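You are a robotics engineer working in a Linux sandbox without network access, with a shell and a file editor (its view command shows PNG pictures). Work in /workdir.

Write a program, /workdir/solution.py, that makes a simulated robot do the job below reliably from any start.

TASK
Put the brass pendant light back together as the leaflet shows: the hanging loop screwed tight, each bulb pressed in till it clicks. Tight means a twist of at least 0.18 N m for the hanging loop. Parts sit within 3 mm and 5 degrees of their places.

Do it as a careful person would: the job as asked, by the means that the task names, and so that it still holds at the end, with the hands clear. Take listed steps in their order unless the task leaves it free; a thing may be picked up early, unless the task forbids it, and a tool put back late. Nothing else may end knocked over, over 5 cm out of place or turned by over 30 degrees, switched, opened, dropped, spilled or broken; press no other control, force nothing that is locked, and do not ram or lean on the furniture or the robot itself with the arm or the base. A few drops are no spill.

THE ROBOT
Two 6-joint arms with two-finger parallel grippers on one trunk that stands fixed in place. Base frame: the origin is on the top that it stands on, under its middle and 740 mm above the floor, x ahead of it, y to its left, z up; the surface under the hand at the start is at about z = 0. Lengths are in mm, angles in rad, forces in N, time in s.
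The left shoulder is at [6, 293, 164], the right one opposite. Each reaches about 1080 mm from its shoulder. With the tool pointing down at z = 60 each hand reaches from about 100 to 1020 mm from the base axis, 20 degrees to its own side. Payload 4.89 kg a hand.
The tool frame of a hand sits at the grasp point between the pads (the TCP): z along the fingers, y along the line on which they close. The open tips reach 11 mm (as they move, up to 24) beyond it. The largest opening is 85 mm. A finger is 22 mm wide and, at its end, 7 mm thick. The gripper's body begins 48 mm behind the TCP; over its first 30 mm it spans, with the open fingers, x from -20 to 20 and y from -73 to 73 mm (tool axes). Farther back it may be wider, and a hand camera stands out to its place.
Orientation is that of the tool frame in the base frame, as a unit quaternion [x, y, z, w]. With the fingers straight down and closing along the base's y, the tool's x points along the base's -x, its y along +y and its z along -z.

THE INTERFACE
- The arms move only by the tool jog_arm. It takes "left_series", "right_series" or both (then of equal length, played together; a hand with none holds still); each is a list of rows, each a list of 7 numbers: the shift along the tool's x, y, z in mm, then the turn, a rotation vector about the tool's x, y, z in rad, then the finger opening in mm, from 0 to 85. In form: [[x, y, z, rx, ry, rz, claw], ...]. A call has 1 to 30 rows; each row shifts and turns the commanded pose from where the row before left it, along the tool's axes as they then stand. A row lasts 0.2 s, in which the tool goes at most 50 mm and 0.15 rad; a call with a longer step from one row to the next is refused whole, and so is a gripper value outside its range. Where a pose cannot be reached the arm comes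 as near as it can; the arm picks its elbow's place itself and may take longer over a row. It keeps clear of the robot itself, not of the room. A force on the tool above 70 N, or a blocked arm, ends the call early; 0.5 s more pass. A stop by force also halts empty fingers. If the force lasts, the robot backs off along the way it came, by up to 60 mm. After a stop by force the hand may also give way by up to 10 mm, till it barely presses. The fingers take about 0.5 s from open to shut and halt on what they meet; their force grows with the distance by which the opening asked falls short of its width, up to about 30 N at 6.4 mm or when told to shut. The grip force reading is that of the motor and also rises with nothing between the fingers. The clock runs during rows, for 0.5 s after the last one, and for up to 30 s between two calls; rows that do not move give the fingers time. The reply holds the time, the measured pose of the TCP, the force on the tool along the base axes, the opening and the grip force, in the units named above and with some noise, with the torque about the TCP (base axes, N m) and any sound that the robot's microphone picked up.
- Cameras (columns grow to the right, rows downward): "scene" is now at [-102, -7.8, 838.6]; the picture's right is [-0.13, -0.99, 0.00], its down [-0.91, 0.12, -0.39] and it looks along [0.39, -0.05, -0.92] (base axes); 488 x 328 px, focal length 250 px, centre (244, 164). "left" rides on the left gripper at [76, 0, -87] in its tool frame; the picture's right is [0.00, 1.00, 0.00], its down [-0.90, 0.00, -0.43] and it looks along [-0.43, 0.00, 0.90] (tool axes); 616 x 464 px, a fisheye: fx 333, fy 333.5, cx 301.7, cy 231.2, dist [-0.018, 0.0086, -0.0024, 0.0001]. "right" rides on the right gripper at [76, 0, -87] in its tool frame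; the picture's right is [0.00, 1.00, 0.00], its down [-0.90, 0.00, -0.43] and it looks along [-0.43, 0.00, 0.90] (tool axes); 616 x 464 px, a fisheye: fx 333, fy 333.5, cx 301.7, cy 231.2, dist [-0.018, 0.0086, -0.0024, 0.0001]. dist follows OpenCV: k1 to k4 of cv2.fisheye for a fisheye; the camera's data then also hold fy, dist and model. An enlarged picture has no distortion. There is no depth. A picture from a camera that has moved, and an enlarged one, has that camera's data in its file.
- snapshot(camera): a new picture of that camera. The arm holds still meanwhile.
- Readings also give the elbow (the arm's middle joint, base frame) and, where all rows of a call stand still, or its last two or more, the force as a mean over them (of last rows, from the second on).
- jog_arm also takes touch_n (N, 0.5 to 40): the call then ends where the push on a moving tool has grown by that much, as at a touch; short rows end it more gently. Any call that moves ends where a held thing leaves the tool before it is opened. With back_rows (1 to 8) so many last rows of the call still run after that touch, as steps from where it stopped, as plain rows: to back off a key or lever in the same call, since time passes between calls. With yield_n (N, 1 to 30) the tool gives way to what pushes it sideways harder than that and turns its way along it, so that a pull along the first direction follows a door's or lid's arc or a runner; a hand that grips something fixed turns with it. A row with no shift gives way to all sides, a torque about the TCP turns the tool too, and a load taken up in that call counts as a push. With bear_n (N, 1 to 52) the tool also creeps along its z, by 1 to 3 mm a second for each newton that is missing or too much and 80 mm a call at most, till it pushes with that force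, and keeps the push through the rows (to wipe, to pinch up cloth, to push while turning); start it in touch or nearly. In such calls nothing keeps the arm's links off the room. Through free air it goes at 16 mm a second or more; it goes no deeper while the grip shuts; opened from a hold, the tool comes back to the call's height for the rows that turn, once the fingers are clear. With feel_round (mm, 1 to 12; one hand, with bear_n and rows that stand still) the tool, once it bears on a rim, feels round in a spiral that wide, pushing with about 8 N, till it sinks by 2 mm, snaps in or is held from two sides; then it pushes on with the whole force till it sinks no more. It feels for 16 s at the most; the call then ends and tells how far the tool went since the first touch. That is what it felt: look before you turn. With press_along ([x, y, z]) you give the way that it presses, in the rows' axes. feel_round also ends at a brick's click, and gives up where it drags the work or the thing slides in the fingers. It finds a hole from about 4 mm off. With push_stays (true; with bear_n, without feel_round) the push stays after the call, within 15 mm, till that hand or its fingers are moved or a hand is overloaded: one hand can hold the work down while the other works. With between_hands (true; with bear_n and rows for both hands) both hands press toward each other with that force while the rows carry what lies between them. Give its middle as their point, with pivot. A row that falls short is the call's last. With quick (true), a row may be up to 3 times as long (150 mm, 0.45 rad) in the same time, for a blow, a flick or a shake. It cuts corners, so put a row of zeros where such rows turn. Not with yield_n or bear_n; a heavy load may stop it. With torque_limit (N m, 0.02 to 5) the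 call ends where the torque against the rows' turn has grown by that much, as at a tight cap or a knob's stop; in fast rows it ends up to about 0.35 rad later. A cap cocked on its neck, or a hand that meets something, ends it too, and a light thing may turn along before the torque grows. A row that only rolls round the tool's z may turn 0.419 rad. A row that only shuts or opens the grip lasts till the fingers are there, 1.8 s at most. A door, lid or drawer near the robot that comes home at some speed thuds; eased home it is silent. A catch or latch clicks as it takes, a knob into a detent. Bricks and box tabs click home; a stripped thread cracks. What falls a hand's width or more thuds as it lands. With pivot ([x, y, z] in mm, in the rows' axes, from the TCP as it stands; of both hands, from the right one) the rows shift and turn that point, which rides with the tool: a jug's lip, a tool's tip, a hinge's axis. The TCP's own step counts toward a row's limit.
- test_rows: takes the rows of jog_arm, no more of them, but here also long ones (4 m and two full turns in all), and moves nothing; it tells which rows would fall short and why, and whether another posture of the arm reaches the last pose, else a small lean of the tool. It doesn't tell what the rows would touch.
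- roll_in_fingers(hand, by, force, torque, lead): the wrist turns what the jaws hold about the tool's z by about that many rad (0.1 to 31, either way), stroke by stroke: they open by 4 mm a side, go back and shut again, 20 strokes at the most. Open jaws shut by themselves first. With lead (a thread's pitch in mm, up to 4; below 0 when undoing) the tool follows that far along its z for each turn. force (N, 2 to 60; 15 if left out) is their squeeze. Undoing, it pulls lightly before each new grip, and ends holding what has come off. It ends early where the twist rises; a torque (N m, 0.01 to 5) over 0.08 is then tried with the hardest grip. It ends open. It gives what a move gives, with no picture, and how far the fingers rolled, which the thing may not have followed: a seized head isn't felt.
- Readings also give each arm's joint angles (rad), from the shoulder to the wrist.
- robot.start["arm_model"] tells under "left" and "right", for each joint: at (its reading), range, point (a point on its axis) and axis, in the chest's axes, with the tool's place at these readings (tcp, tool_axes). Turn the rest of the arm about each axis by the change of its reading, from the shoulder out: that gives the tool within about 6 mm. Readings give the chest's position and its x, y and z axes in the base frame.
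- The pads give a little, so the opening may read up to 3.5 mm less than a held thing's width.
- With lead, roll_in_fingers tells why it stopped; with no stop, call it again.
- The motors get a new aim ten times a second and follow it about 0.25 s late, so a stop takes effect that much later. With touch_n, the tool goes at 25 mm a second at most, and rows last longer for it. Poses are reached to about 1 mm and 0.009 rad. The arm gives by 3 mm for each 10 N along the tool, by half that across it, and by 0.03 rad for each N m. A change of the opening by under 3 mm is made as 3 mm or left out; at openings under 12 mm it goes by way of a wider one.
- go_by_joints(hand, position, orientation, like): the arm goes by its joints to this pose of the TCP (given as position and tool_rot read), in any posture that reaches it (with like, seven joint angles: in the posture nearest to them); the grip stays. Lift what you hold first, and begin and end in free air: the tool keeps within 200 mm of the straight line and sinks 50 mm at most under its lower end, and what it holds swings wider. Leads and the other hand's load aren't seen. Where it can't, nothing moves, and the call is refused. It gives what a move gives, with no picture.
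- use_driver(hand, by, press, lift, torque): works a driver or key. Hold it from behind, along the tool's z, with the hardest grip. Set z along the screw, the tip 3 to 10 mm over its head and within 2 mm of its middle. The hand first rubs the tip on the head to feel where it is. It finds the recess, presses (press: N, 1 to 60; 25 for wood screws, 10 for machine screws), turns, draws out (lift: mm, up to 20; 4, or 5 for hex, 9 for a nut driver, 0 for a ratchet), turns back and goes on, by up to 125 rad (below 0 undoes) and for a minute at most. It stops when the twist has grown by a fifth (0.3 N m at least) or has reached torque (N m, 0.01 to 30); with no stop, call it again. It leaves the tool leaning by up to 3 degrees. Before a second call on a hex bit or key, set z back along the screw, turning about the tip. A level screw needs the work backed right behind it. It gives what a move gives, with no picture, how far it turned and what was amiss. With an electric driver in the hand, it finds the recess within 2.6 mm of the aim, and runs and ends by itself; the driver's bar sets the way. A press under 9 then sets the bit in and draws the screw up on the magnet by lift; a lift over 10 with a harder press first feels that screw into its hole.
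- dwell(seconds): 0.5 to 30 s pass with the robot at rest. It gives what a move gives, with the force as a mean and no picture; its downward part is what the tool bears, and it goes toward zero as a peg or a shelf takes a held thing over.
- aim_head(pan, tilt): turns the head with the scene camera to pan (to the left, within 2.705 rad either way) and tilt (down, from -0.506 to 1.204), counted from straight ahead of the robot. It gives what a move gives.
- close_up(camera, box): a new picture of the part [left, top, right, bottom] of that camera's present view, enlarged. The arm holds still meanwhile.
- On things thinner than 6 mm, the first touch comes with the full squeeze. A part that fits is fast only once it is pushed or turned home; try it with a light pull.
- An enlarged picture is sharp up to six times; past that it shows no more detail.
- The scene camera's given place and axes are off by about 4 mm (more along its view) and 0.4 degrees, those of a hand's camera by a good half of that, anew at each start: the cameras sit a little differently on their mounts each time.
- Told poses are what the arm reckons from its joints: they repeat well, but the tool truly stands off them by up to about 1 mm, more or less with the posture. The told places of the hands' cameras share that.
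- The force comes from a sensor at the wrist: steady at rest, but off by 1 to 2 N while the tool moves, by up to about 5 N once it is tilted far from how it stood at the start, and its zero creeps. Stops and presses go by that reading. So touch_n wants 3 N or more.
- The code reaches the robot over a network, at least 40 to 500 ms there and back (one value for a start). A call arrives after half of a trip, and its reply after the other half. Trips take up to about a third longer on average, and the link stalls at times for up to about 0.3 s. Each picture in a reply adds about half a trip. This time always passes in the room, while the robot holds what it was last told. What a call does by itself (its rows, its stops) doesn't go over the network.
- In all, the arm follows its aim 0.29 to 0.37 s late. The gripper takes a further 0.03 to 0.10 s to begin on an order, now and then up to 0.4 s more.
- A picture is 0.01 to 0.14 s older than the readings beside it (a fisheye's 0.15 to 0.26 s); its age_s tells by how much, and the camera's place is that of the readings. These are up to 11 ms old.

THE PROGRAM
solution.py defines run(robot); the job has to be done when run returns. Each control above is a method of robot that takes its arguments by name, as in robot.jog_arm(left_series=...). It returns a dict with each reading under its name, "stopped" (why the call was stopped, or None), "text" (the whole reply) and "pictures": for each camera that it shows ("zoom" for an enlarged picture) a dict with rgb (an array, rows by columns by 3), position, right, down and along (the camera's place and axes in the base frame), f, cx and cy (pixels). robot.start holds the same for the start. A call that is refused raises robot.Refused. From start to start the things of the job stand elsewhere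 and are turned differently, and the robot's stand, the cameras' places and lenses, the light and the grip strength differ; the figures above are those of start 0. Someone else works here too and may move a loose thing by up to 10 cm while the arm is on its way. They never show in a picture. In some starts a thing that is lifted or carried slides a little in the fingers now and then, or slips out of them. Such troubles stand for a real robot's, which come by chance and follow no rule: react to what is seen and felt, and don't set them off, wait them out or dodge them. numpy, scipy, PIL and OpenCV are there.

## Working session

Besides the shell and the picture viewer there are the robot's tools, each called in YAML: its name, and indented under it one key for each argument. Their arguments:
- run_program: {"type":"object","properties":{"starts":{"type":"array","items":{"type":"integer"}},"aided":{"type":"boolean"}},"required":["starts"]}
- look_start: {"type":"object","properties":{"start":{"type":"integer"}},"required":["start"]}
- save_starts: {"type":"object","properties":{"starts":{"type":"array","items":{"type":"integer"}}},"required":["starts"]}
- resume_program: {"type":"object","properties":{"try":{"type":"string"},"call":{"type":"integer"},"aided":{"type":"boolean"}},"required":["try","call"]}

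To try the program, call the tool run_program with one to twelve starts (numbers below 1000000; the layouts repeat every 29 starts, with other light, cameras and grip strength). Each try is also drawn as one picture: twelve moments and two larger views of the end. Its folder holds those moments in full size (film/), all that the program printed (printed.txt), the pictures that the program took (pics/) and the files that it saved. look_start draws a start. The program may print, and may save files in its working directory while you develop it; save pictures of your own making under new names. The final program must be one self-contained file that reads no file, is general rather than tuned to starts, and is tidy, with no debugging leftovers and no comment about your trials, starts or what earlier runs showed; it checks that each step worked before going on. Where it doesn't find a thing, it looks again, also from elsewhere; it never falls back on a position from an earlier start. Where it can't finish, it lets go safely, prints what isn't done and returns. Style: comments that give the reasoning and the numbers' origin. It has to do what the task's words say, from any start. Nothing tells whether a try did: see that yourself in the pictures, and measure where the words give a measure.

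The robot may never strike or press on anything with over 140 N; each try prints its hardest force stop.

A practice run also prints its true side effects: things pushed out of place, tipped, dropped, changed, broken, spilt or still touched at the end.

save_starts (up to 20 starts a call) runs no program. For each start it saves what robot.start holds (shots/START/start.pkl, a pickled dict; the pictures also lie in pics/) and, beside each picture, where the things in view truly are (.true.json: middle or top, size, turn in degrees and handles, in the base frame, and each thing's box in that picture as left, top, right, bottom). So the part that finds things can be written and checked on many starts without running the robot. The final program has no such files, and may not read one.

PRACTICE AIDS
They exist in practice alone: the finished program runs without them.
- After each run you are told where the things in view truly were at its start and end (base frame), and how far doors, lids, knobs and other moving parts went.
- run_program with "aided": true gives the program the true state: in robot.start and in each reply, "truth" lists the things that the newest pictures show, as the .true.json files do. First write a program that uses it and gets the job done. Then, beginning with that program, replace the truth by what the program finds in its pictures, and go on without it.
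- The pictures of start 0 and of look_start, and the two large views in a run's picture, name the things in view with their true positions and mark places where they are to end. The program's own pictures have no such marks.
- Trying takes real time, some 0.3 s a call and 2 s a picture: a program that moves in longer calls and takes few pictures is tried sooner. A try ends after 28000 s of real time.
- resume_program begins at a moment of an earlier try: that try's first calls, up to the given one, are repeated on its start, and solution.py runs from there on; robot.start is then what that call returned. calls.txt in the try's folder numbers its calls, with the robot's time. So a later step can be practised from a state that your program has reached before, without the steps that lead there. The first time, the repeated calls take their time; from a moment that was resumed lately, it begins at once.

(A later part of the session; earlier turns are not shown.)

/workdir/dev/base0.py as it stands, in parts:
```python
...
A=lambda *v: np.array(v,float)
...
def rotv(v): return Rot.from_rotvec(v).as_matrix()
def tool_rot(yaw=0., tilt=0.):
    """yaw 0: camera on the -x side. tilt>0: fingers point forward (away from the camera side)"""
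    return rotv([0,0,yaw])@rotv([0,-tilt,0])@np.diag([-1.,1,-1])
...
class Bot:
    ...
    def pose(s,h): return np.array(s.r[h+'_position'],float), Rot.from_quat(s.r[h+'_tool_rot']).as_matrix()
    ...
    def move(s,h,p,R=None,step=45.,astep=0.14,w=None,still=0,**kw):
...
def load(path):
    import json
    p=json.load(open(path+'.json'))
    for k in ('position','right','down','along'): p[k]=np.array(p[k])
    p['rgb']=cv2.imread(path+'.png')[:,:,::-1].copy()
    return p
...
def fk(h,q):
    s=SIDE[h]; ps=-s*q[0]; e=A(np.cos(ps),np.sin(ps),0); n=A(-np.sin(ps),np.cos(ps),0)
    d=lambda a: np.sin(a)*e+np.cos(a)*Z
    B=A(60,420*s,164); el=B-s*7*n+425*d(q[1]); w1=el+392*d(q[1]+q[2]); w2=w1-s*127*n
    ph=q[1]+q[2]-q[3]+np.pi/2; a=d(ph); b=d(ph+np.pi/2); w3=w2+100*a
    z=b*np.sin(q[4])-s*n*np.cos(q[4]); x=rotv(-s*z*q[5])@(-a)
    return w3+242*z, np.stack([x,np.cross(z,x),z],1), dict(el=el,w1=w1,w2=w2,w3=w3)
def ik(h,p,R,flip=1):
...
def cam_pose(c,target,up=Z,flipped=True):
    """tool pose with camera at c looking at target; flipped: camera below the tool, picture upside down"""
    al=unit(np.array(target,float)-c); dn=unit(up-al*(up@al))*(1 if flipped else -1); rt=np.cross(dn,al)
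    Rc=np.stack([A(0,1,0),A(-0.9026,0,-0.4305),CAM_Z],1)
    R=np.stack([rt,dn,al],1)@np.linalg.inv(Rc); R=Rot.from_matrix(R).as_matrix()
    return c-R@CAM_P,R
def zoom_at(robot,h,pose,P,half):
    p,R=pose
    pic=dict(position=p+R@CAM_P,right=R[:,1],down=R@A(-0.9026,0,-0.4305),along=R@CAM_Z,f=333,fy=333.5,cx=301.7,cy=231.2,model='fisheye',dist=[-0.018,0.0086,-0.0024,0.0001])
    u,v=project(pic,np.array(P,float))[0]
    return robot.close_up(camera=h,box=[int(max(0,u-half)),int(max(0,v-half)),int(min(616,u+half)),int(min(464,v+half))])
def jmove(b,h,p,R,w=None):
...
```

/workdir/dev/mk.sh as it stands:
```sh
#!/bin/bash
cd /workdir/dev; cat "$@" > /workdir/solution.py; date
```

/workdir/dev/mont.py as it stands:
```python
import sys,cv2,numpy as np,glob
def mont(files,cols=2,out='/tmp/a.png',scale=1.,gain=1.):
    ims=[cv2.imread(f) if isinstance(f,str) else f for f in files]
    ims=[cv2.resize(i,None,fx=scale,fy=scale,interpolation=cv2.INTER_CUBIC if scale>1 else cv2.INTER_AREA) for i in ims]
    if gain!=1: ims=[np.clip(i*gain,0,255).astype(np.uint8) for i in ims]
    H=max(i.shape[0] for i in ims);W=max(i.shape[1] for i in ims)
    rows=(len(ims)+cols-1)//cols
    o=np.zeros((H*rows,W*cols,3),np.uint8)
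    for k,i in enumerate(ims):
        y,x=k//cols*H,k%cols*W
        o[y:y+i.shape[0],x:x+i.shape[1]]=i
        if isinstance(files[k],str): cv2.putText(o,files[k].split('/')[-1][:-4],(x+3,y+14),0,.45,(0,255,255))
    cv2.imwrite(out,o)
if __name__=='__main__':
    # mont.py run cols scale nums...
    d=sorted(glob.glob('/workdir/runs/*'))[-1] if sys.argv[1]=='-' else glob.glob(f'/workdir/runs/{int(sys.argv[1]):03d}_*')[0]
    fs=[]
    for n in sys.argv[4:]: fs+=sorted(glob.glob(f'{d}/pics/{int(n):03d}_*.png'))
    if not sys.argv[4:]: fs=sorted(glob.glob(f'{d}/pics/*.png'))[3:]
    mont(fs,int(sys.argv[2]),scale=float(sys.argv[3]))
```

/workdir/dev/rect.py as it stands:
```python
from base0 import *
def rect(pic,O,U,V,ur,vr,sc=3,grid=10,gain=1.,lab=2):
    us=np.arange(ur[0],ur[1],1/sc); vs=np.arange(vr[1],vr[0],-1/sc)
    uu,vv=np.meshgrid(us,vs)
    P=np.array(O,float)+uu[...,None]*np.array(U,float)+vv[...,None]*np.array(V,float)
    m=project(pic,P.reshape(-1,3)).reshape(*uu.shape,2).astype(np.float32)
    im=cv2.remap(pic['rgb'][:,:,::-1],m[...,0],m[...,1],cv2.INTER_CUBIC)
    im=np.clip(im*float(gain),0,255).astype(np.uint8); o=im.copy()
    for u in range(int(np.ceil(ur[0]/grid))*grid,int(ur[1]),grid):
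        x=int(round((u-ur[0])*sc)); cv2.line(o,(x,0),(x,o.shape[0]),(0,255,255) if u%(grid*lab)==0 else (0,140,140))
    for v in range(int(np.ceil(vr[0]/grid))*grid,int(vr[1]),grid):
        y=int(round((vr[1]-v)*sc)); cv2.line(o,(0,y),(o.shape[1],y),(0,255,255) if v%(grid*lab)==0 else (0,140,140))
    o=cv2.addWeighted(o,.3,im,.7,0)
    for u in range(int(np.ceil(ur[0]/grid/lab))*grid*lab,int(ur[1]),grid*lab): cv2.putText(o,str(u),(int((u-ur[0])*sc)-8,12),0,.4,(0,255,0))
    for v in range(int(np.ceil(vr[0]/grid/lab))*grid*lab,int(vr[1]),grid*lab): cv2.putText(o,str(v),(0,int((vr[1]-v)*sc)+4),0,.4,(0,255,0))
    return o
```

```bash
cd /workdir; d=$(ls -d runs/* | tail -1); echo $d; ls $d/pics | grep png | tr '\n' ' '; grep -v '^t=.*stop None' $d/printed.txt | cut -c1-300
```

```text
runs/007_start11
000_left.png 000_right.png 000_scene.png 007_right.png 008_zoom.png 013_right.png 014_zoom.png 017_zoom.png 019_zoom.png 022_zoom.png 032_right.png 033_zoom.png 038_right.png 039_zoom.png 042_zoom.png 044_zoom.png 047_zoom.png 057_right.png 058_zoom.png 063_right.png 064_zoom.png 067_zoom.png 077_right.png 078_zoom.png 083_right.png 084_zoom.png 087_zoom.png 101_left.png 102_zoom.png 107_left.png 108_zoom.png 110_zoom.png 119_left.png 121_zoom.png 125_left.png 126_zoom.png 128_zoom.png 138_left.png 139_zoom.png 144_left.png 145_zoom.png 147_zoom.png == bulb
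18.8 27.0
== loop
    time_s: 43.4 | left_position: [399.6, -51.0, 405.9] | left_tool_rot: [0.599, 0.598, -0.377, 0.376] | left_contact_force: [-0.1, 0.1, 0.9] | left_mean force: [-0.05, 0.01, 0.86] | left_moment: [0.18, 0.03, -0.02] | left_width: 85.1 | left_grasp_force: 0.1 | left_joint angles: [0.318, -0.122, 0.0,
25.1 27.6
    time_s: 46.2 | left_position: [399.6, -51.0, 405.9] | left_tool_rot: [0.599, 0.598, -0.377, 0.376] | left_contact_force: [-0.1, 0.1, 0.8] | left_moment: [0.16, 0.02, -0.01] | left_width: 85.1 | left_grasp_force: 0.0 | left_joint angles: [0.318, -0.122, 0.0, 2.03, 2.48, 0.543, -0.923] | left_elbo
    time_s: 62.2 | left_position: [399.6, -51.1, 406.0] | left_tool_rot: [0.599, 0.599, -0.376, 0.376] | left_contact_force: [0.1, 0.3, 0.9] | left_moment: [0.17, 0.02, -0.04] | left_width: 85.1 | left_grasp_force: 0.1 | left_joint angles: [0.318, -0.122, 0.0, 2.03, 2.482, 0.543, -0.923] | left_elbo
    time_s: 63.6 | left_position: [399.6, -51.0, 406.0] | left_tool_rot: [0.599, 0.598, -0.377, 0.376] | left_contact_force: [-0.3, 0.1, 0.7] | left_moment: [0.15, -0.01, 0.01] | left_width: 85.1 | left_grasp_force: 0.2 | left_joint angles: [0.318, -0.122, 0.0, 2.03, 2.48, 0.543, -0.923] | left_elbo
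    time_s: 64.5 | left_position: [399.6, -51.0, 405.9] | left_tool_rot: [0.599, 0.598, -0.377, 0.376] | left_contact_force: [-0.5, 0.1, 0.8] | left_moment: [0.17, -0.02, 0.02] | left_width: 85.1 | left_grasp_force: 0.1 | left_joint angles: [0.318, -0.122, 0.0, 2.03, 2.48, 0.543, -0.923] | left_elbo
== shade
   []
57.8 27.2
== sleeve
24.4 26.8
== dish
    time_s: 126.5 | left_position: [181.9, 232.8, 79.2] | left_tool_rot: [0.002, 1.0, 0.0, 0.0] | left_contact_force: [0.1, -0.1, 0.0] | left_moment: [0.02, 0.03, 0.01] | left_width: 80.5 | left_grasp_force: 0.0 | left_joint angles: [0.353, -0.709, 0.0, 2.716, 2.007, 1.571, 0.349] | left_elbow: [-20
    time_s: 127.4 | left_position: [181.8, 232.8, 79.1] | left_tool_rot: [0.002, 1.0, 0.0, 0.001] | left_contact_force: [-0.5, -0.1, -0.2] | left_moment: [0.02, -0.06, 0.01] | left_width: 0.0 | left_grasp_force: 20.8 | left_joint angles: [0.353, -0.709, 0.0, 2.716, 2.007, 1.571, 0.349] | left_elbow:
0.0 20.8
    time_s: 138.4 | left_position: [181.9, 233.5, 78.1] | left_tool_rot: [-0.003, 1.0, 0.001, -0.002] | left_contact_force: [-0.1, 0.2, 0.4] | left_moment: [-0.05, -0.03, 0.01] | left_width: 0.0 | left_grasp_force: 21.4 | left_joint angles: [0.347, -0.705, 0.0, 2.716, 2.005, 1.573, 0.353] | left_elb
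    time_s: 139.3 | left_position: [181.9, 233.7, 77.1] | left_tool_rot: [-0.004, 1.0, 0.001, -0.001] | left_contact_force: [0.2, 0.2, 0.1] | left_moment: [-0.06, 0.01, 0.03] | left_width: 0.0 | left_grasp_force: 21.1 | left_joint angles: [0.347, -0.705, 0.0, 2.719, 2.012, 1.571, 0.353] | left_elbow
    time_s: 140.3 | left_position: [181.9, 233.7, 77.1] | left_tool_rot: [-0.004, 1.0, 0.001, -0.001] | left_contact_force: [0.1, 0.1, 0.4] | left_moment: [-0.04, 0.0, 0.02] | left_width: 80.5 | left_grasp_force: 0.0 | left_joint angles: [0.347, -0.707, 0.0, 2.719, 2.012, 1.571, 0.353] | left_elbow:
== column
t=144.4 left J to [404  74 330] q [ 0.51 -0.05  1.67  1.61  1.57  0.51] err [-23.3  20.8  11. ] 0.1260 stop stopped in row 7 (right hand): the force on the tool passed its limit at 88 N (the readings are from after the stop) (hand on the other arm); the commanded pose is now the measured one
   ['stopped in row 7 (right hand): the force on the tool passed its limit at 88 N (the readings are from after the stop) (hand on the other arm); the commanded pose is now the measured one']
    time_s: 145.7 | left_position: [394.8, 85.4, 232.0] | left_tool_rot: [-0.001, 1.0, -0.014, 0.006] | left_contact_force: [-3.3, 5.5, 19.8] | left_moment: [-1.51, -0.64, 0.0] | left_width: 46.5 | left_grasp_force: 0.0 | left_joint angles: [0.489, -0.065, 0.0, 1.937, 1.897, 1.553, 0.49] | left_elbo
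    time_s: 147.0 | left_position: [394.8, 85.4, 232.0] | left_tool_rot: [-0.001, 1.0, -0.015, 0.009] | left_contact_force: [-3.4, 5.9, 19.2] | left_moment: [-1.56, -0.64, 0.0] | left_width: 46.5 | left_grasp_force: 0.1 | left_joint angles: [0.489, -0.068, 0.0, 1.941, 1.904, 1.552, 0.49] | left_elbo
    time_s: 148.5 | left_position: [394.5, 85.4, 232.0] | left_tool_rot: [-0.002, 1.0, -0.015, 0.009] | left_contact_force: [-3.4, 6.3, 19.6] | left_moment: [-1.63, -0.66, 0.0] | left_width: 0.0 | left_grasp_force: 21.9 | left_joint angles: [0.489, -0.068, 0.0, 1.943, 1.904, 1.553, 0.492] | left_elb
0.0 21.9
    time_s: 150.0 | left_position: [404.5, 73.2, 316.8] | left_tool_rot: [-0.004, 1.0, 0.01, -0.015] | left_contact_force: [-2.4, 15.6, -10.0] | left_moment: [-1.18, 0.0, 0.4] | left_width: 0.0 | left_grasp_force: 21.7 | left_joint angles: [0.511, -0.028, 0.0, 1.667, 1.602, 1.573, 0.52] | left_elbow
   []
t=157.8 left to [404.    74.    88.73] err [  5.5   -3.9  187.67] 0.1029 F [1.0, 0.0, -1.0] w 0.0 stop stopped in row 4 (left hand): the force on the tool passed its limit at 83 N (the readings are from after the stop) (hand on the other arm); the commanded pose is now the measured one pics []
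    time_s: 157.8 | left_position: [409.5, 70.1, 276.4] | left_tool_rot: [0.005, 0.999, -0.05, -0.011] | left_contact_force: [1.0, 0.0, -1.0] | left_moment: [0.0, 0.08, -0.03] | left_width: 0.0 | left_grasp_force: 0.0 | left_joint angles: [0.459, -0.054, 0.0, 1.815, 1.787, 1.47, 0.452] | left_elbow:
t=161.1 left to [404.    74.    78.73] err [  7.5    0.2  155.87] 0.1151 F [0.7, 0.4, -0.2] w 0.0 stop stopped in row 14 (left hand): the force on the tool passed its limit at 70 N (the readings are from after the stop); the commanded pose is now the measured one pics []
    time_s: 161.1 | left_position: [411.5, 74.2, 234.6] | left_tool_rot: [0.0, 0.998, -0.056, -0.013] | left_contact_force: [0.7, 0.4, -0.2] | left_moment: [-0.05, 0.09, -0.02] | left_width: 0.0 | left_grasp_force: 0.0 | left_joint angles: [0.445, -0.033, 0.0, 1.904, 1.895, 1.459, 0.445] | left_elbo
    time_s: 162.2 | left_position: [409.4, 75.6, 181.6] | left_tool_rot: [0.0, 0.999, -0.035, -0.01] | left_contact_force: [1.0, 0.7, 0.4] | left_moment: [-0.14, 0.2, 0.02] | left_width: 45.5 | left_grasp_force: 0.1 | left_joint angles: [0.466, 0.021, 0.0, 1.991, 2.026, 1.499, 0.464] | left_elbow: [
    time_s: 163.7 | left_position: [402.5, 73.6, 312.4] | left_tool_rot: [-0.007, 0.999, 0.046, -0.013] | left_contact_force: [8.9, -7.6, -39.5] | left_moment: [3.02, 0.59, 0.56] | left_width: 42.9 | left_grasp_force: 0.1 | left_joint angles: [0.545, -0.002, 0.0, 1.646, 1.573, 1.634, 0.562] | left_e
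== collar
t=165.4 left J to [420 144 330] q [ 0.35 -0.14  1.74  1.6   1.57  1.55] err [-14.9 -45.4  -7.7] 0.7540 stop stopped in row 6 (right hand): the force on the tool passed its limit at 70 N (the readings are from after the stop); the commanded pose is now the measured one
   ['stopped in row 6 (right hand): the force on the tool passed its limit at 70 N (the readings are from after the stop); the commanded pose is now the measured one']
    time_s: 167.9 | left_position: [418.2, 141.4, 119.2] | left_tool_rot: [-0.561, 0.828, 0.003, 0.0] | left_contact_force: [0.0, 0.1, 0.0] | left_moment: [-0.02, -0.02, -0.01] | left_width: 56.8 | left_grasp_force: 0.1 | left_joint angles: [0.363, 0.037, 0.0, 2.152, 2.183, 1.574, 1.555] | left_elbo
35.6 26.3
```

```bash
cd /workdir; python3 - <<'EOF'
import re
for l in open('runs/007_start11/printed.txt'):
    if l.startswith('    time_s'):
        print('     >>',[x for x in l.split(' | ') if 'row' in x or 'reach' in x])
    elif float((re.findall(r'^t=([\d.]+)',l) or [0])[0])<140: print(l.rstrip()[:170])
EOF
cd dev; python3 mont.py - 4 0.62 8 13 14 17 33 39 42 44 58 63 64 67 78 84 87 145
```

```text
t=1.3 right J to [ 450 -300  400] q [-0.04 -0.24  1.64  1.4   1.57 -0.04] err [-0.6  0.2 -0.2] 0.0028 stop None
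t=2.6 left J to [450 300 400] q [-0.04 -0.24  1.64  1.4   1.57 -0.04] err [-0.1  0.2 -0.1] 0.0028 stop None
t=6.1 left J to [400.   -51.24 406.14] q [ 0.32 -0.12  2.03  2.49  0.54 -0.92] err [-0.7   0.04 -0.34] 0.0060 stop None
== bulb
t=7.4 right J to [ 351 -365  330] q [-0.28 -0.56  2.01  1.45  1.57 -0.2 ] err [ 0.   0.7 -0.1] 0.0032 stop None
t=9.1 right to [ 351.   -365.    120.48] err [-1.    0.2   0.22] 0.0071 F [-0.8, 0.0, -0.3] w 40.9 stop None pics []
t=11.1 right to [ 351.   -365.     25.48] err [-0.1  -0.2   0.32] 0.0055 F [-0.6, 0.4, 0.1] w 40.9 stop None pics []
t=12.8 right to [ 351.   -365.     25.48] err [-0.1  -0.2  -0.08] 0.0055 F [-0.2, -0.2, 0.0] w 18.8 stop None pics []
18.8 27.0
t=15.7 right to [ 351 -365  330] err [-0.2  0.2  0. ] 0.0065 F [-0.6, -0.4, -0.8] w 18.8 stop None pics []
t=19.0 right J to [ 400 -200  400] q [ 0.24 -0.25  1.65  1.4   1.57  1.81] err [ 0.5  0.6 -0.4] 0.0033 stop None
t=22.1 right J to [ 400 -200  400] q [ 0.24 -0.25  1.65  1.4   1.57  0.24] err [ 0.5  0.4 -0.3] 0.0028 stop None
t=25.3 right J to [ 400 -200  400] q [ 0.24 -0.25  1.65  1.4   1.57 -1.33] err [ 0.5  0.4 -0.3] 0.0059 stop None
t=28.6 right J to [ 351 -365  330] q [-0.28 -0.56  2.01  1.45  1.57 -0.2 ] err [0.  0.8 0.1] 0.0045 stop None
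t=30.7 right to [ 351.   -365.     35.48] err [-0.9   1.1   0.22] 0.0029 F [-0.5, -0.1, 0.1] w 18.8 stop None pics []
t=31.9 right to [ 351.   -365.     25.48] err [-0.9   1.2  -0.18] 0.0029 F [-0.7, 0.1, 1.6] w 18.8 stop None pics []
t=33.4 right to [ 351.   -365.     25.48] err [-0.9   1.3  -0.18] 0.0029 F [-0.1, -0.4, 0.0] w 41.2 stop None pics []
t=35.5 right to [ 351 -365  330] err [-0.1  1.1  0.1] 0.0029 F [-0.8, -0.1, -0.9] w 41.2 stop None pics []
== loop
t=38.1 right J to [ 150 -179  330] q [ 0.67 -0.67  2.05  1.38  1.57  2.03] err [0.1 0.3 0.4] 0.0049 stop None
t=39.8 right to [ 150.  -179.   120.1] err [0.1 0.2 0.4] 0.0060 F [-0.7, -0.6, -0.1] w 48.5 stop None pics []
t=41.7 right to [ 150.  -179.    25.1] err [-0.2  1.1 -0.3] 0.0045 F [-0.8, -0.2, 0.3] w 48.5 stop None pics []
t=43.4 right to [ 150.  -179.    25.1] err [1.6 3.  6. ] 0.0070 F [1.4, 1.1, 17.6] w 25.1 stop None pics []
     >> []
25.1 27.6
t=46.2 right to [ 150 -179  330] err [-1.9 -0.3 -6.4] 0.0065 F [-0.5, -1.2, -1.4] w 18.2 stop None pics []
     >> []
t=48.7 right J to [ 400 -200  400] q [ 0.24 -0.25  1.65  1.4   1.57  1.81] err [ 1.  -0.2 -0.2] 0.0002 stop None
t=51.9 right J to [ 400 -200  400] q [ 0.24 -0.25  1.65  1.4   1.57  0.24] err [0.7 0.  0.1] 0.0060 stop None
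t=55.0 right J to [ 400 -200  400] q [ 0.24 -0.25  1.65  1.4   1.57 -1.33] err [ 0.7  0.  -0.2] 0.0020 stop None
t=60.1 right J to [ 150 -179  330] q [ 0.67 -0.67  2.05  1.38  1.57  2.03] err [ 0.3  0.3 -0.2] 0.0025 stop None
t=62.2 right to [ 150.  -179.    35.1] err [0.5 0.  3. ] 0.0084 F [-0.3, -1.7, 9.9] w 18.2 stop None pics []
     >> []
t=63.6 right to [ 150.  -179.    25.1] err [1.4 3.3 7. ] 0.0123 F [-2.0, 5.4, 30.0] w 16.8 stop None pics []
     >> []
t=64.5 right to [ 150.  -179.    25.1] err [-0.6 -0.6 -3.9] 0.0083 F [0.1, -0.1, 5.8] w 48.5 stop None pics []
     >> ["right hand out of reach, approached as far as the arm can: row 1 (row 1: the arm would meet the robot's body; short by 6.0 mm and 0.017 rad)"]
t=66.6 right to [ 150 -179  330] err [ 1.6 -0.8 -1.9] 0.0093 F [-0.7, -0.9, -1.0] w 47.9 stop None pics []
== shade
t=69.7 right J to [ 468 -426  330] q [-0.35 -0.25  1.83  1.58  1.57 -0.35] err [ 1.4 -0.5 -2.7] 0.0057 stop None
   []
t=71.2 right to [ 468.   -426.    163.91] err [0.1  1.   0.39] 0.0063 F [-0.6, -0.1, -0.3] w 79.9 stop None pics []
t=73.1 right to [ 468.   -426.     68.91] err [0.1  1.1  0.49] 0.0049 F [0.0, -0.4, -0.1] w 79.9 stop None pics []
t=74.8 right to [ 468.   -426.     68.91] err [0.   1.1  0.79] 0.0049 F [-0.6, -0.4, 0.9] w 57.8 stop None pics []
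57.8 27.2
t=77.3 right to [ 468 -426  330] err [0.  0.4 0. ] 0.0066 F [-0.1, -0.3, -1.4] w 57.8 stop None pics []
t=80.7 right J to [ 400 -200  400] q [ 0.24 -0.25  1.65  1.4   1.57  1.81] err [-0.1  0.2  1.2] 0.0052 stop None
t=83.8 right J to [ 468 -426  330] q [-0.35 -0.25  1.83  1.58  1.57 -0.35] err [-0.2  0.4  0.4] 0.0063 stop None
t=85.8 right to [ 468.   -426.     78.91] err [-0.3   0.4   1.19] 0.0049 F [-0.3, -0.7, -0.3] w 57.8 stop None pics []
t=86.9 right to [ 468.   -426.     68.91] err [-0.4   0.3   1.09] 0.0045 F [-0.9, -0.1, 0.4] w 57.8 stop None pics []
t=88.4 right to [ 468.   -426.     68.91] err [-0.4   0.3   1.09] 0.0045 F [-1.0, -0.3, 0.2] w 79.9 stop None pics []
t=90.3 right to [ 468 -426  330] err [-0.3  0.3  0.6] 0.0049 F [-0.3, -0.9, -0.7] w 79.9 stop None pics []
== sleeve
t=91.8 right J to [ 454 -273  330] q [ 0.03 -0.22  1.81  1.59  1.57  0.03] err [0.5 0.9 1. ] 0.0045 stop None
t=93.3 right to [ 454.   -273.    151.73] err [0.4  1.   1.27] 0.0049 F [-0.8, -0.7, 0.6] w 45.9 stop None pics []
t=95.2 right to [ 454.   -273.     56.73] err [0.6  0.8  0.47] 0.0045 F [-0.2, -1.2, 0.3] w 45.9 stop None pics []
t=96.9 right to [ 454.   -273.     56.73] err [0.2  0.8  0.07] 0.0049 F [-0.3, -0.9, 0.2] w 24.4 stop None pics []
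24.4 26.8
t=99.6 right to [ 454 -273  330] err [0.1 0.5 0.1] 0.0045 F [0.2, -1.1, -0.9] w 24.4 stop None pics []
t=103.2 right J to [ 400 -200  400] q [ 0.24 -0.25  1.65  1.4   1.57  1.81] err [ 0.8 -0.2  0.4] 0.0020 stop None
t=106.3 right J to [ 454 -273  330] q [ 0.03 -0.22  1.81  1.59  1.57  0.03] err [0.7 0.4 0.2] 0.0057 stop None
t=108.2 right to [ 454.   -273.     66.73] err [0.6  0.9  0.47] 0.0045 F [-0.7, -0.7, 0.3] w 24.4 stop None pics []
t=109.3 right to [ 454.   -273.     56.73] err [0.5  0.8  0.67] 0.0063 F [-0.4, -0.8, 0.4] w 24.4 stop None pics []
t=110.8 right to [ 454.   -273.     56.73] err [0.4  0.8  0.67] 0.0063 F [-0.2, -0.6, 0.4] w 46.5 stop None pics []
t=112.9 right to [ 454 -273  330] err [ 0.5  0.5 -0.1] 0.0066 F [-0.7, -1.0, -0.9] w 46.5 stop None pics []
t=116.5 left J to [450 300 400] q [-0.04 -0.24  1.64  1.4   1.57 -0.04] err [0.1 0.6 0.4] 0.0049 stop None
t=117.6 right J to [ 450 -300  400] q [-0.04 -0.24  1.64  1.4   1.57 -0.04] err [0.6 0.3 0. ] 0.0063 stop None
t=121.1 right J to [400.    51.24 406.14] q [ 0.32 -0.12  2.03  2.49  0.54 -0.92] err [0.3  0.06 0.26] 0.0076 stop None
== dish
t=123.2 left J to [182 233 330] q [ 0.35 -0.78  2.08  1.3   1.57  0.35] err [-0.4  0.   0.1] 0.0060 stop None
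t=125.0 left to [182.   233.   115.41] err [-0.9   0.2   0.59] 0.0049 F [0.2, 0.0, 0.4] w 80.5 stop None pics []
t=126.5 left to [182.   233.    20.41] err [-0.1  -0.2  58.79] 0.0040 F [0.1, -0.1, 0.0] w 80.5 stop None pics []
     >> ["left hand out of reach, approached as far as the arm can: row 2 (row 2: the arm would meet the robot's body; short by 10.0 mm and 0.0 rad)"]
t=127.4 left to [182.   233.    20.41] err [-0.2  -0.2  58.69] 0.0045 F [-0.5, -0.1, -0.2] w 0.0 stop None pics []
     >> ["left hand out of reach, approached as far as the arm can: row 1 (row 1: the arm would meet the robot's body; short by 29.0 mm and 0.0 rad)"]
0.0 20.8
t=129.9 left to [182 233 330] err [ 0.2  0.4 -0.4] 0.0063 F [0.2, 0.5, -0.4] w 0.0 stop None pics []
t=133.4 left J to [400 200 400] q [ 0.24 -0.25  1.65  1.4   1.57  1.81] err [ 0.9  0.9 -0.4] 0.0093 stop None
t=136.5 left J to [182 233 330] q [ 0.35 -0.78  2.08  1.3   1.57  0.35] err [ 0.4  0.5 -0.4] 0.0045 stop None
t=138.4 left to [182.   233.    30.41] err [-0.1   0.5  47.69] 0.0075 F [-0.1, 0.2, 0.4] w 0.0 stop None pics []
     >> ["left hand out of reach, approached as far as the arm can: row 6 (row 6: the arm would meet the robot's body; short by 5.0 mm and 0.0 rad)"]
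t=139.3 left to [182.   233.    20.41] err [-0.1   0.7  56.69] 0.0085 F [0.2, 0.2, 0.1] w 0.0 stop None pics []
     >> ["left hand out of reach, approached as far as the arm can: row 1 (row 1: the arm would meet the robot's body; short by 4.0 mm and 0.0 rad)"]
     >> ["left hand out of reach, approached as far as the arm can: row 1 (row 1: the arm would meet the robot's body; short by 28.0 mm and 0.0 rad)"]
== column
   ['stopped in row 7 (right hand): the force on the tool passed its limit at 88 N (the readings are from after the stop) (hand on the other arm); the commanded pose is n
     >> ['left hand out of reach, approached as far as the arm can: row 3 (row 3: the arm would meet the other arm; short by 9.0 mm and 0.0 rad)']
     >> ['left hand out of reach, approached as far as the arm can: row 1 (row 1: the arm would meet the other arm; short by 22.0 mm and 0.0 rad)']
     >> ['left hand out of reach, approached as far as the arm can: row 1 (row 1: the arm would meet the other arm; short by 38.0 mm and 0.017 rad)']
0.0 21.9
     >> []
   []
     >> ['left hand out of reach, approached as far as the arm can: row 3 (row 3: the arm would meet the other arm; short by 19.0 mm and 0.0 rad)', 'stopped in row 4 (left hand): the force on the tool passed its limit at 83 N (the readings are from after the stop) (hand on the other arm); the commanded pose is now the measured one\n']
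     >> ['stopped in row 14 (left hand): the force on the tool passed its limit at 70 N (the readings are from after the stop); the commanded pose is now the measured one\n']
     >> ['left hand out of reach, approached as far as the arm can: row 2 (row 2: the arm would meet the other arm; short by 24.0 mm and 0.017 rad)']
     >> []
== collar
   ['stopped in row 6 (right hand): the force on the tool passed its limit at 70 N (the readings are from after the stop); the commanded pose is now the measured one']
     >> []
35.6 26.3
```

View /tmp/a.png

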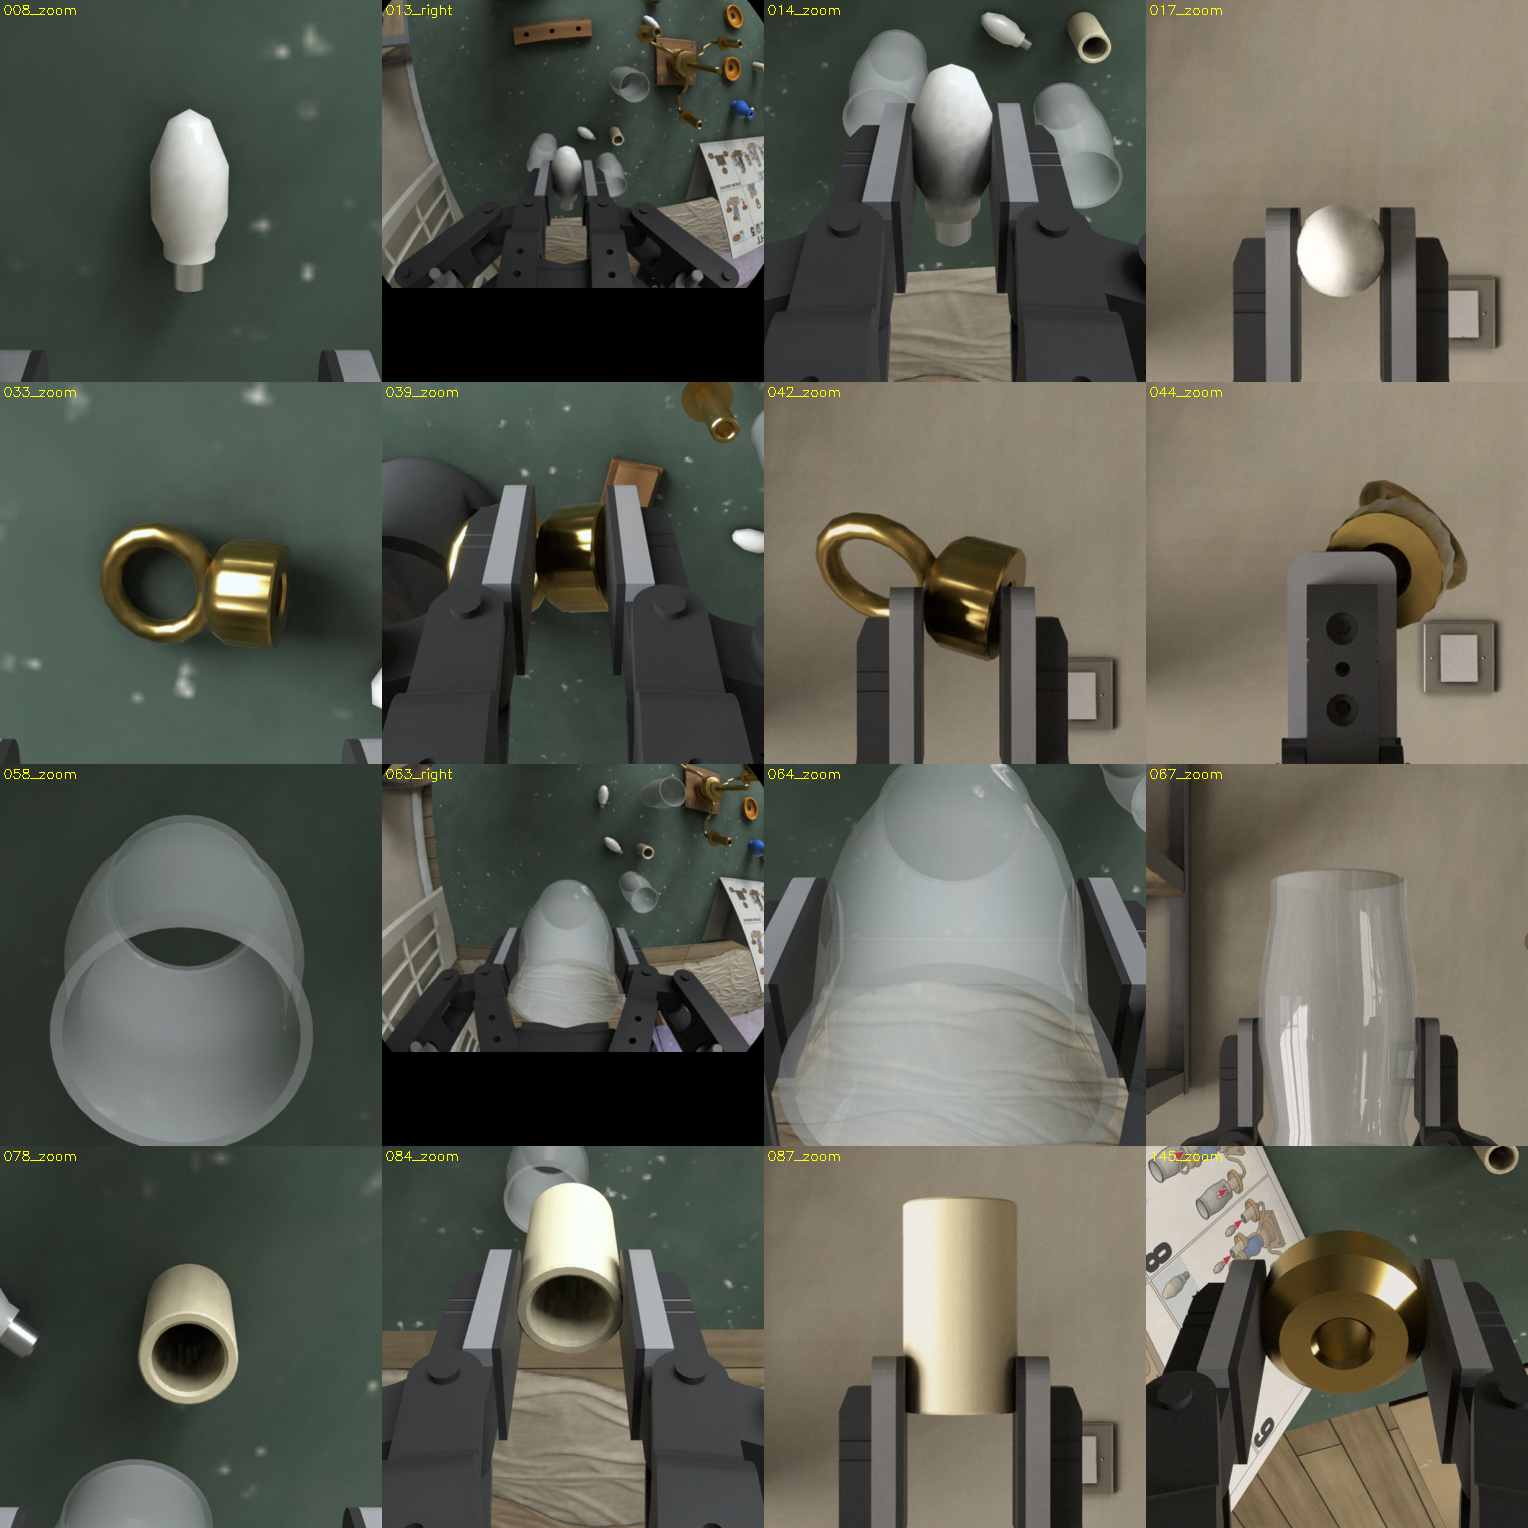

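```bash
cd /workdir/dev; python3 - <<'EOF'
from rect import *; from mont import mont
d='/workdir/runs/007_start11/pics/'
ims=[rect(load(d+'008_zoom'),[351,-365,9.5],[0,1,0],[-1,0,0],(-20,20),(-32,32),11,grid=2,lab=2,gain=1.1),
rect(load(d+'033_zoom'),[150,-179,10],[0.2,0.98,0],[-0.98,0.2,0],(-24,24),(-32,32),11,grid=2,lab=2,gain=1.1),
rect(load(d+'067_zoom'),[400,-200,400-68.9-0.7],[1,0,0],[0,0,1],(-40,40),(-8,108),6,grid=5,lab=2,gain=1.3),
rect(load(d+'087_zoom'),[400,-200,400-56.73],[1,0,0],[0,0,1],(-20,20),(-8,56),11,grid=2,lab=2),
rect(load(d+'147_zoom'),[400,202,400-25.5],[1,0,0],[0,0,1],(-24,24),(-8,40),11,grid=2,lab=2,gain=1.5),
rect(load(d+'078_zoom'),[454,-273,44.5],[0,1,0],[-1,0,0],(-20,20),(-20,20),11,grid=2,lab=2),
]
mont(ims,3)
EOF
```

```text
(no output)
```

View /tmp/a.png

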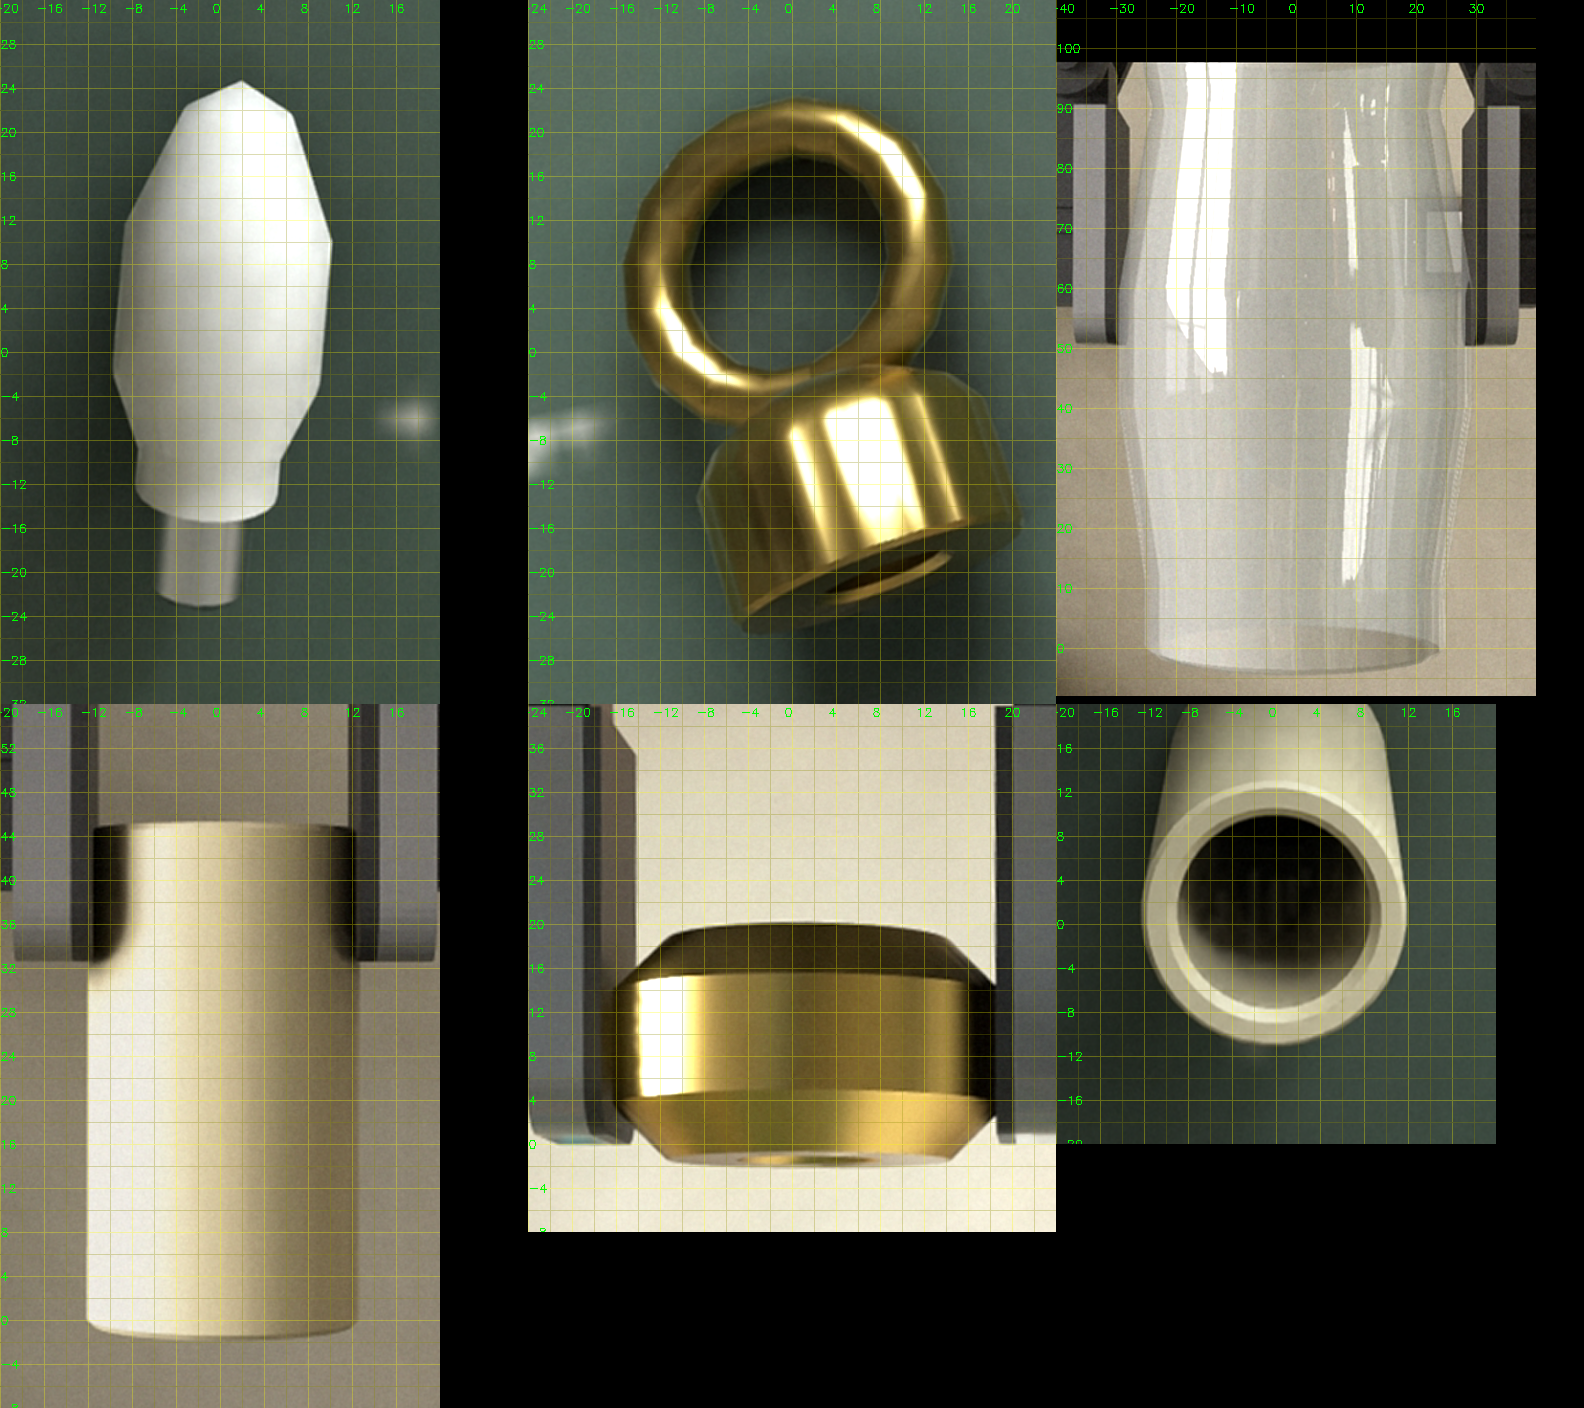

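```bash
cd /workdir/dev; python3 - <<'EOF'
from base0 import *
C=A(300,-135,110)
for h,c,t in [('right',C+A(0,-300,110),C),('right',C+A(0,-260,90),C),('left',C+A(-100,250,80),C),('left',C+A(0,250,70),C),('left',A(404-120,74+110,135),A(404,74,35)),('left',A(300,190,150),A(304,42,7)),('left',A(0,300,280),A(0,0,120)),('left',A(250,0,280),A(0,0,120))]:
    p,R=cam_pose(c,t); q=ik(h,p,R); print(h,p,q, None if q is None else fk(h,q)[2])
EOF
cat > e4.py <<'EOF'
def run(robot):
    b=Bot(robot)
    jmove(b,'right',[450,-500,400],tool_rot(0))
    C=A(300,-135,110)
    jmove(b,'left',[330,150,330],tool_rot(-1.57))
    jmove(b,'left',*cam_pose(C+A(0,260,80),C)); robot.snapshot(camera='left')
    zoom_at(robot,'left',b.pose('left'),C-A(0,0,15),150)
    for P in (C+A(0,0,25),C+A(104,0,0),C+A(-52,90,0)): zoom_at(robot,'left',b.pose('left'),P,62)
    zoom_at(robot,'left',b.pose('left'),A(304,42,7),60)
    jmove(b,'left',*cam_pose(A(300,200,170),A(330,42,15))); 
    zoom_at(robot,'left',b.pose('left'),A(304,42,7),60);zoom_at(robot,'left',b.pose('left'),A(404,74,35),70)
    jmove(b,'left',[330,100,300],tool_rot(-1.57))
    jmove(b,'left',[304,42-76,160],tool_rot(-1.57))
    robot.snapshot(camera='left'); zoom_at(robot,'left',b.pose('left'),A(304,42,7),55);zoom_at(robot,'left',b.pose('left'),A(404,74,50),55)
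    jmove(b,'left',[300,-135-40,230],tool_rot(-1.57))
    robot.snapshot(camera='left'); zoom_at(robot,'left',b.pose('left'),C+A(0,0,50),55)
    jmove(b,'left',[404,-135-40,210],tool_rot(-1.57))
    robot.snapshot(camera='left'); zoom_at(robot,'left',b.pose('left'),C+A(104,0,20),55)
    # small steps
    p,R=b.cmd['left']
    for d in ([.3,0,0],[.3,0,0],[.3,0,0],[-.3,0,0],[-.3,0,0],[-.3,0,0],[0,.3,0],[0,.3,0],[0,.3,0],[0,-.5,0],[0,-.5,0],[0,0,.5],[0,0,-.5]):
        p=p+d; b.move('left',p,R); print(b.r['left_tool_rot'],b.r['left_joint angles'])
    for d in ([.003,0,0],[.003,0,0],[.003,0,0],[-.003,0,0],[-.003,0,0],[-.003,0,0],[0,.003,0],[0,.003,0],[0,.003,0],[0,-.003,0],[0,-.003,0]):
        R=rotv(d)@R; b.move('left',p,R); print(b.r['left_tool_rot'],b.r['left_joint angles'])
    print(robot.test_rows(left_series=[[0,0,100,0,0,0,85],[0,0,100,0,0,0,85],[0,0,20,0,0,0,85]]))
    print(robot.test_rows(left_series=[[0,0,10,0,0,0,85]]))
    print(robot.test_rows(left_series=[[0,0,-100,0,0,0,85],[0,0,0,0,0,2,85],[0,0,0,0,0,2,85],[500,0,0,0,0,0,85]]))
EOF
./mk.sh base0.py e4.py
```

```text
right [ 300.   -319.83  210.94] [-0.85 -0.65  2.37  1.09  1.09 -2.58] {'el': array([-105.35, -222.54,  502.15]), 'w1': array([ 151.43, -512.78,  443.05]), 'w2': array([ 246.55, -428.63,  443.05]), 'w3': array([ 300.  , -489.05,  383.95])}
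right [ 300.   -279.69  193.04] [-0.72 -0.68  2.44  1.18  1.01 -2.47] {'el': array([-135.39, -239.63,  495.61]), 'w1': array([ 153.78, -492.8 ,  418.5 ]), 'w2': array([ 237.44, -397.25,  418.5 ]), 'w3': array([ 300.  , -452.02,  362.94])}
left [242.9    7.76 188.17] [ 0.61 -0.22  2.65  3.18  1.15 -0.41] {'el': array([-20.74, 468.18, 578.53]), 'w1': array([189.22, 320.65, 282.19]), 'w2': array([116.2 , 216.74, 282.19]), 'w3': array([176.16, 174.61, 350.25])}
left [300.    -0.52 180.  ] [ 0.37 -0.12  2.51  2.78  0.79 -1.03] {'el': array([ 10.48, 431.94, 585.99]), 'w1': array([260.59, 333.66, 300.6 ]), 'w2': array([214.15, 215.46, 300.6 ]), 'w3': array([300.  , 181.73, 339.21])}
left [365.89 108.93 103.31] [ 0.36 -0.04  2.63  3.13  1.37 -0.32] {'el': array([ 41.31, 419.58, 588.65]), 'w1': array([233.61, 346.94, 254.87]), 'w2': array([188.73, 228.13, 254.87]), 'w3': array([268.89, 197.85, 306.41])}
left [302.75  88.39  95.12] [ 0.4  -0.13  2.5   2.51  1.25 -1.12] {'el': array([  4.75, 435.72, 585.16]), 'w1': array([258.78, 328.52, 306.52]), 'w2': array([209.41, 211.51, 306.52]), 'w3': array([300.46, 173.09, 321.8 ])}
left [ -0.   187.19 255.13] None None
left [139.51   0.   246.27] [ 0.82 -0.05  1.88  1.42  1.17 -2.4 ] {'el': array([ 39.27, 432.03, 588.38]), 'w1': array([297.69, 153.91, 490.75]), 'w2': array([204.65,  67.46, 490.75]), 'w3': array([267.33,  -0.  , 451.76])}
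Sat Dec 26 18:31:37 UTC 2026
```

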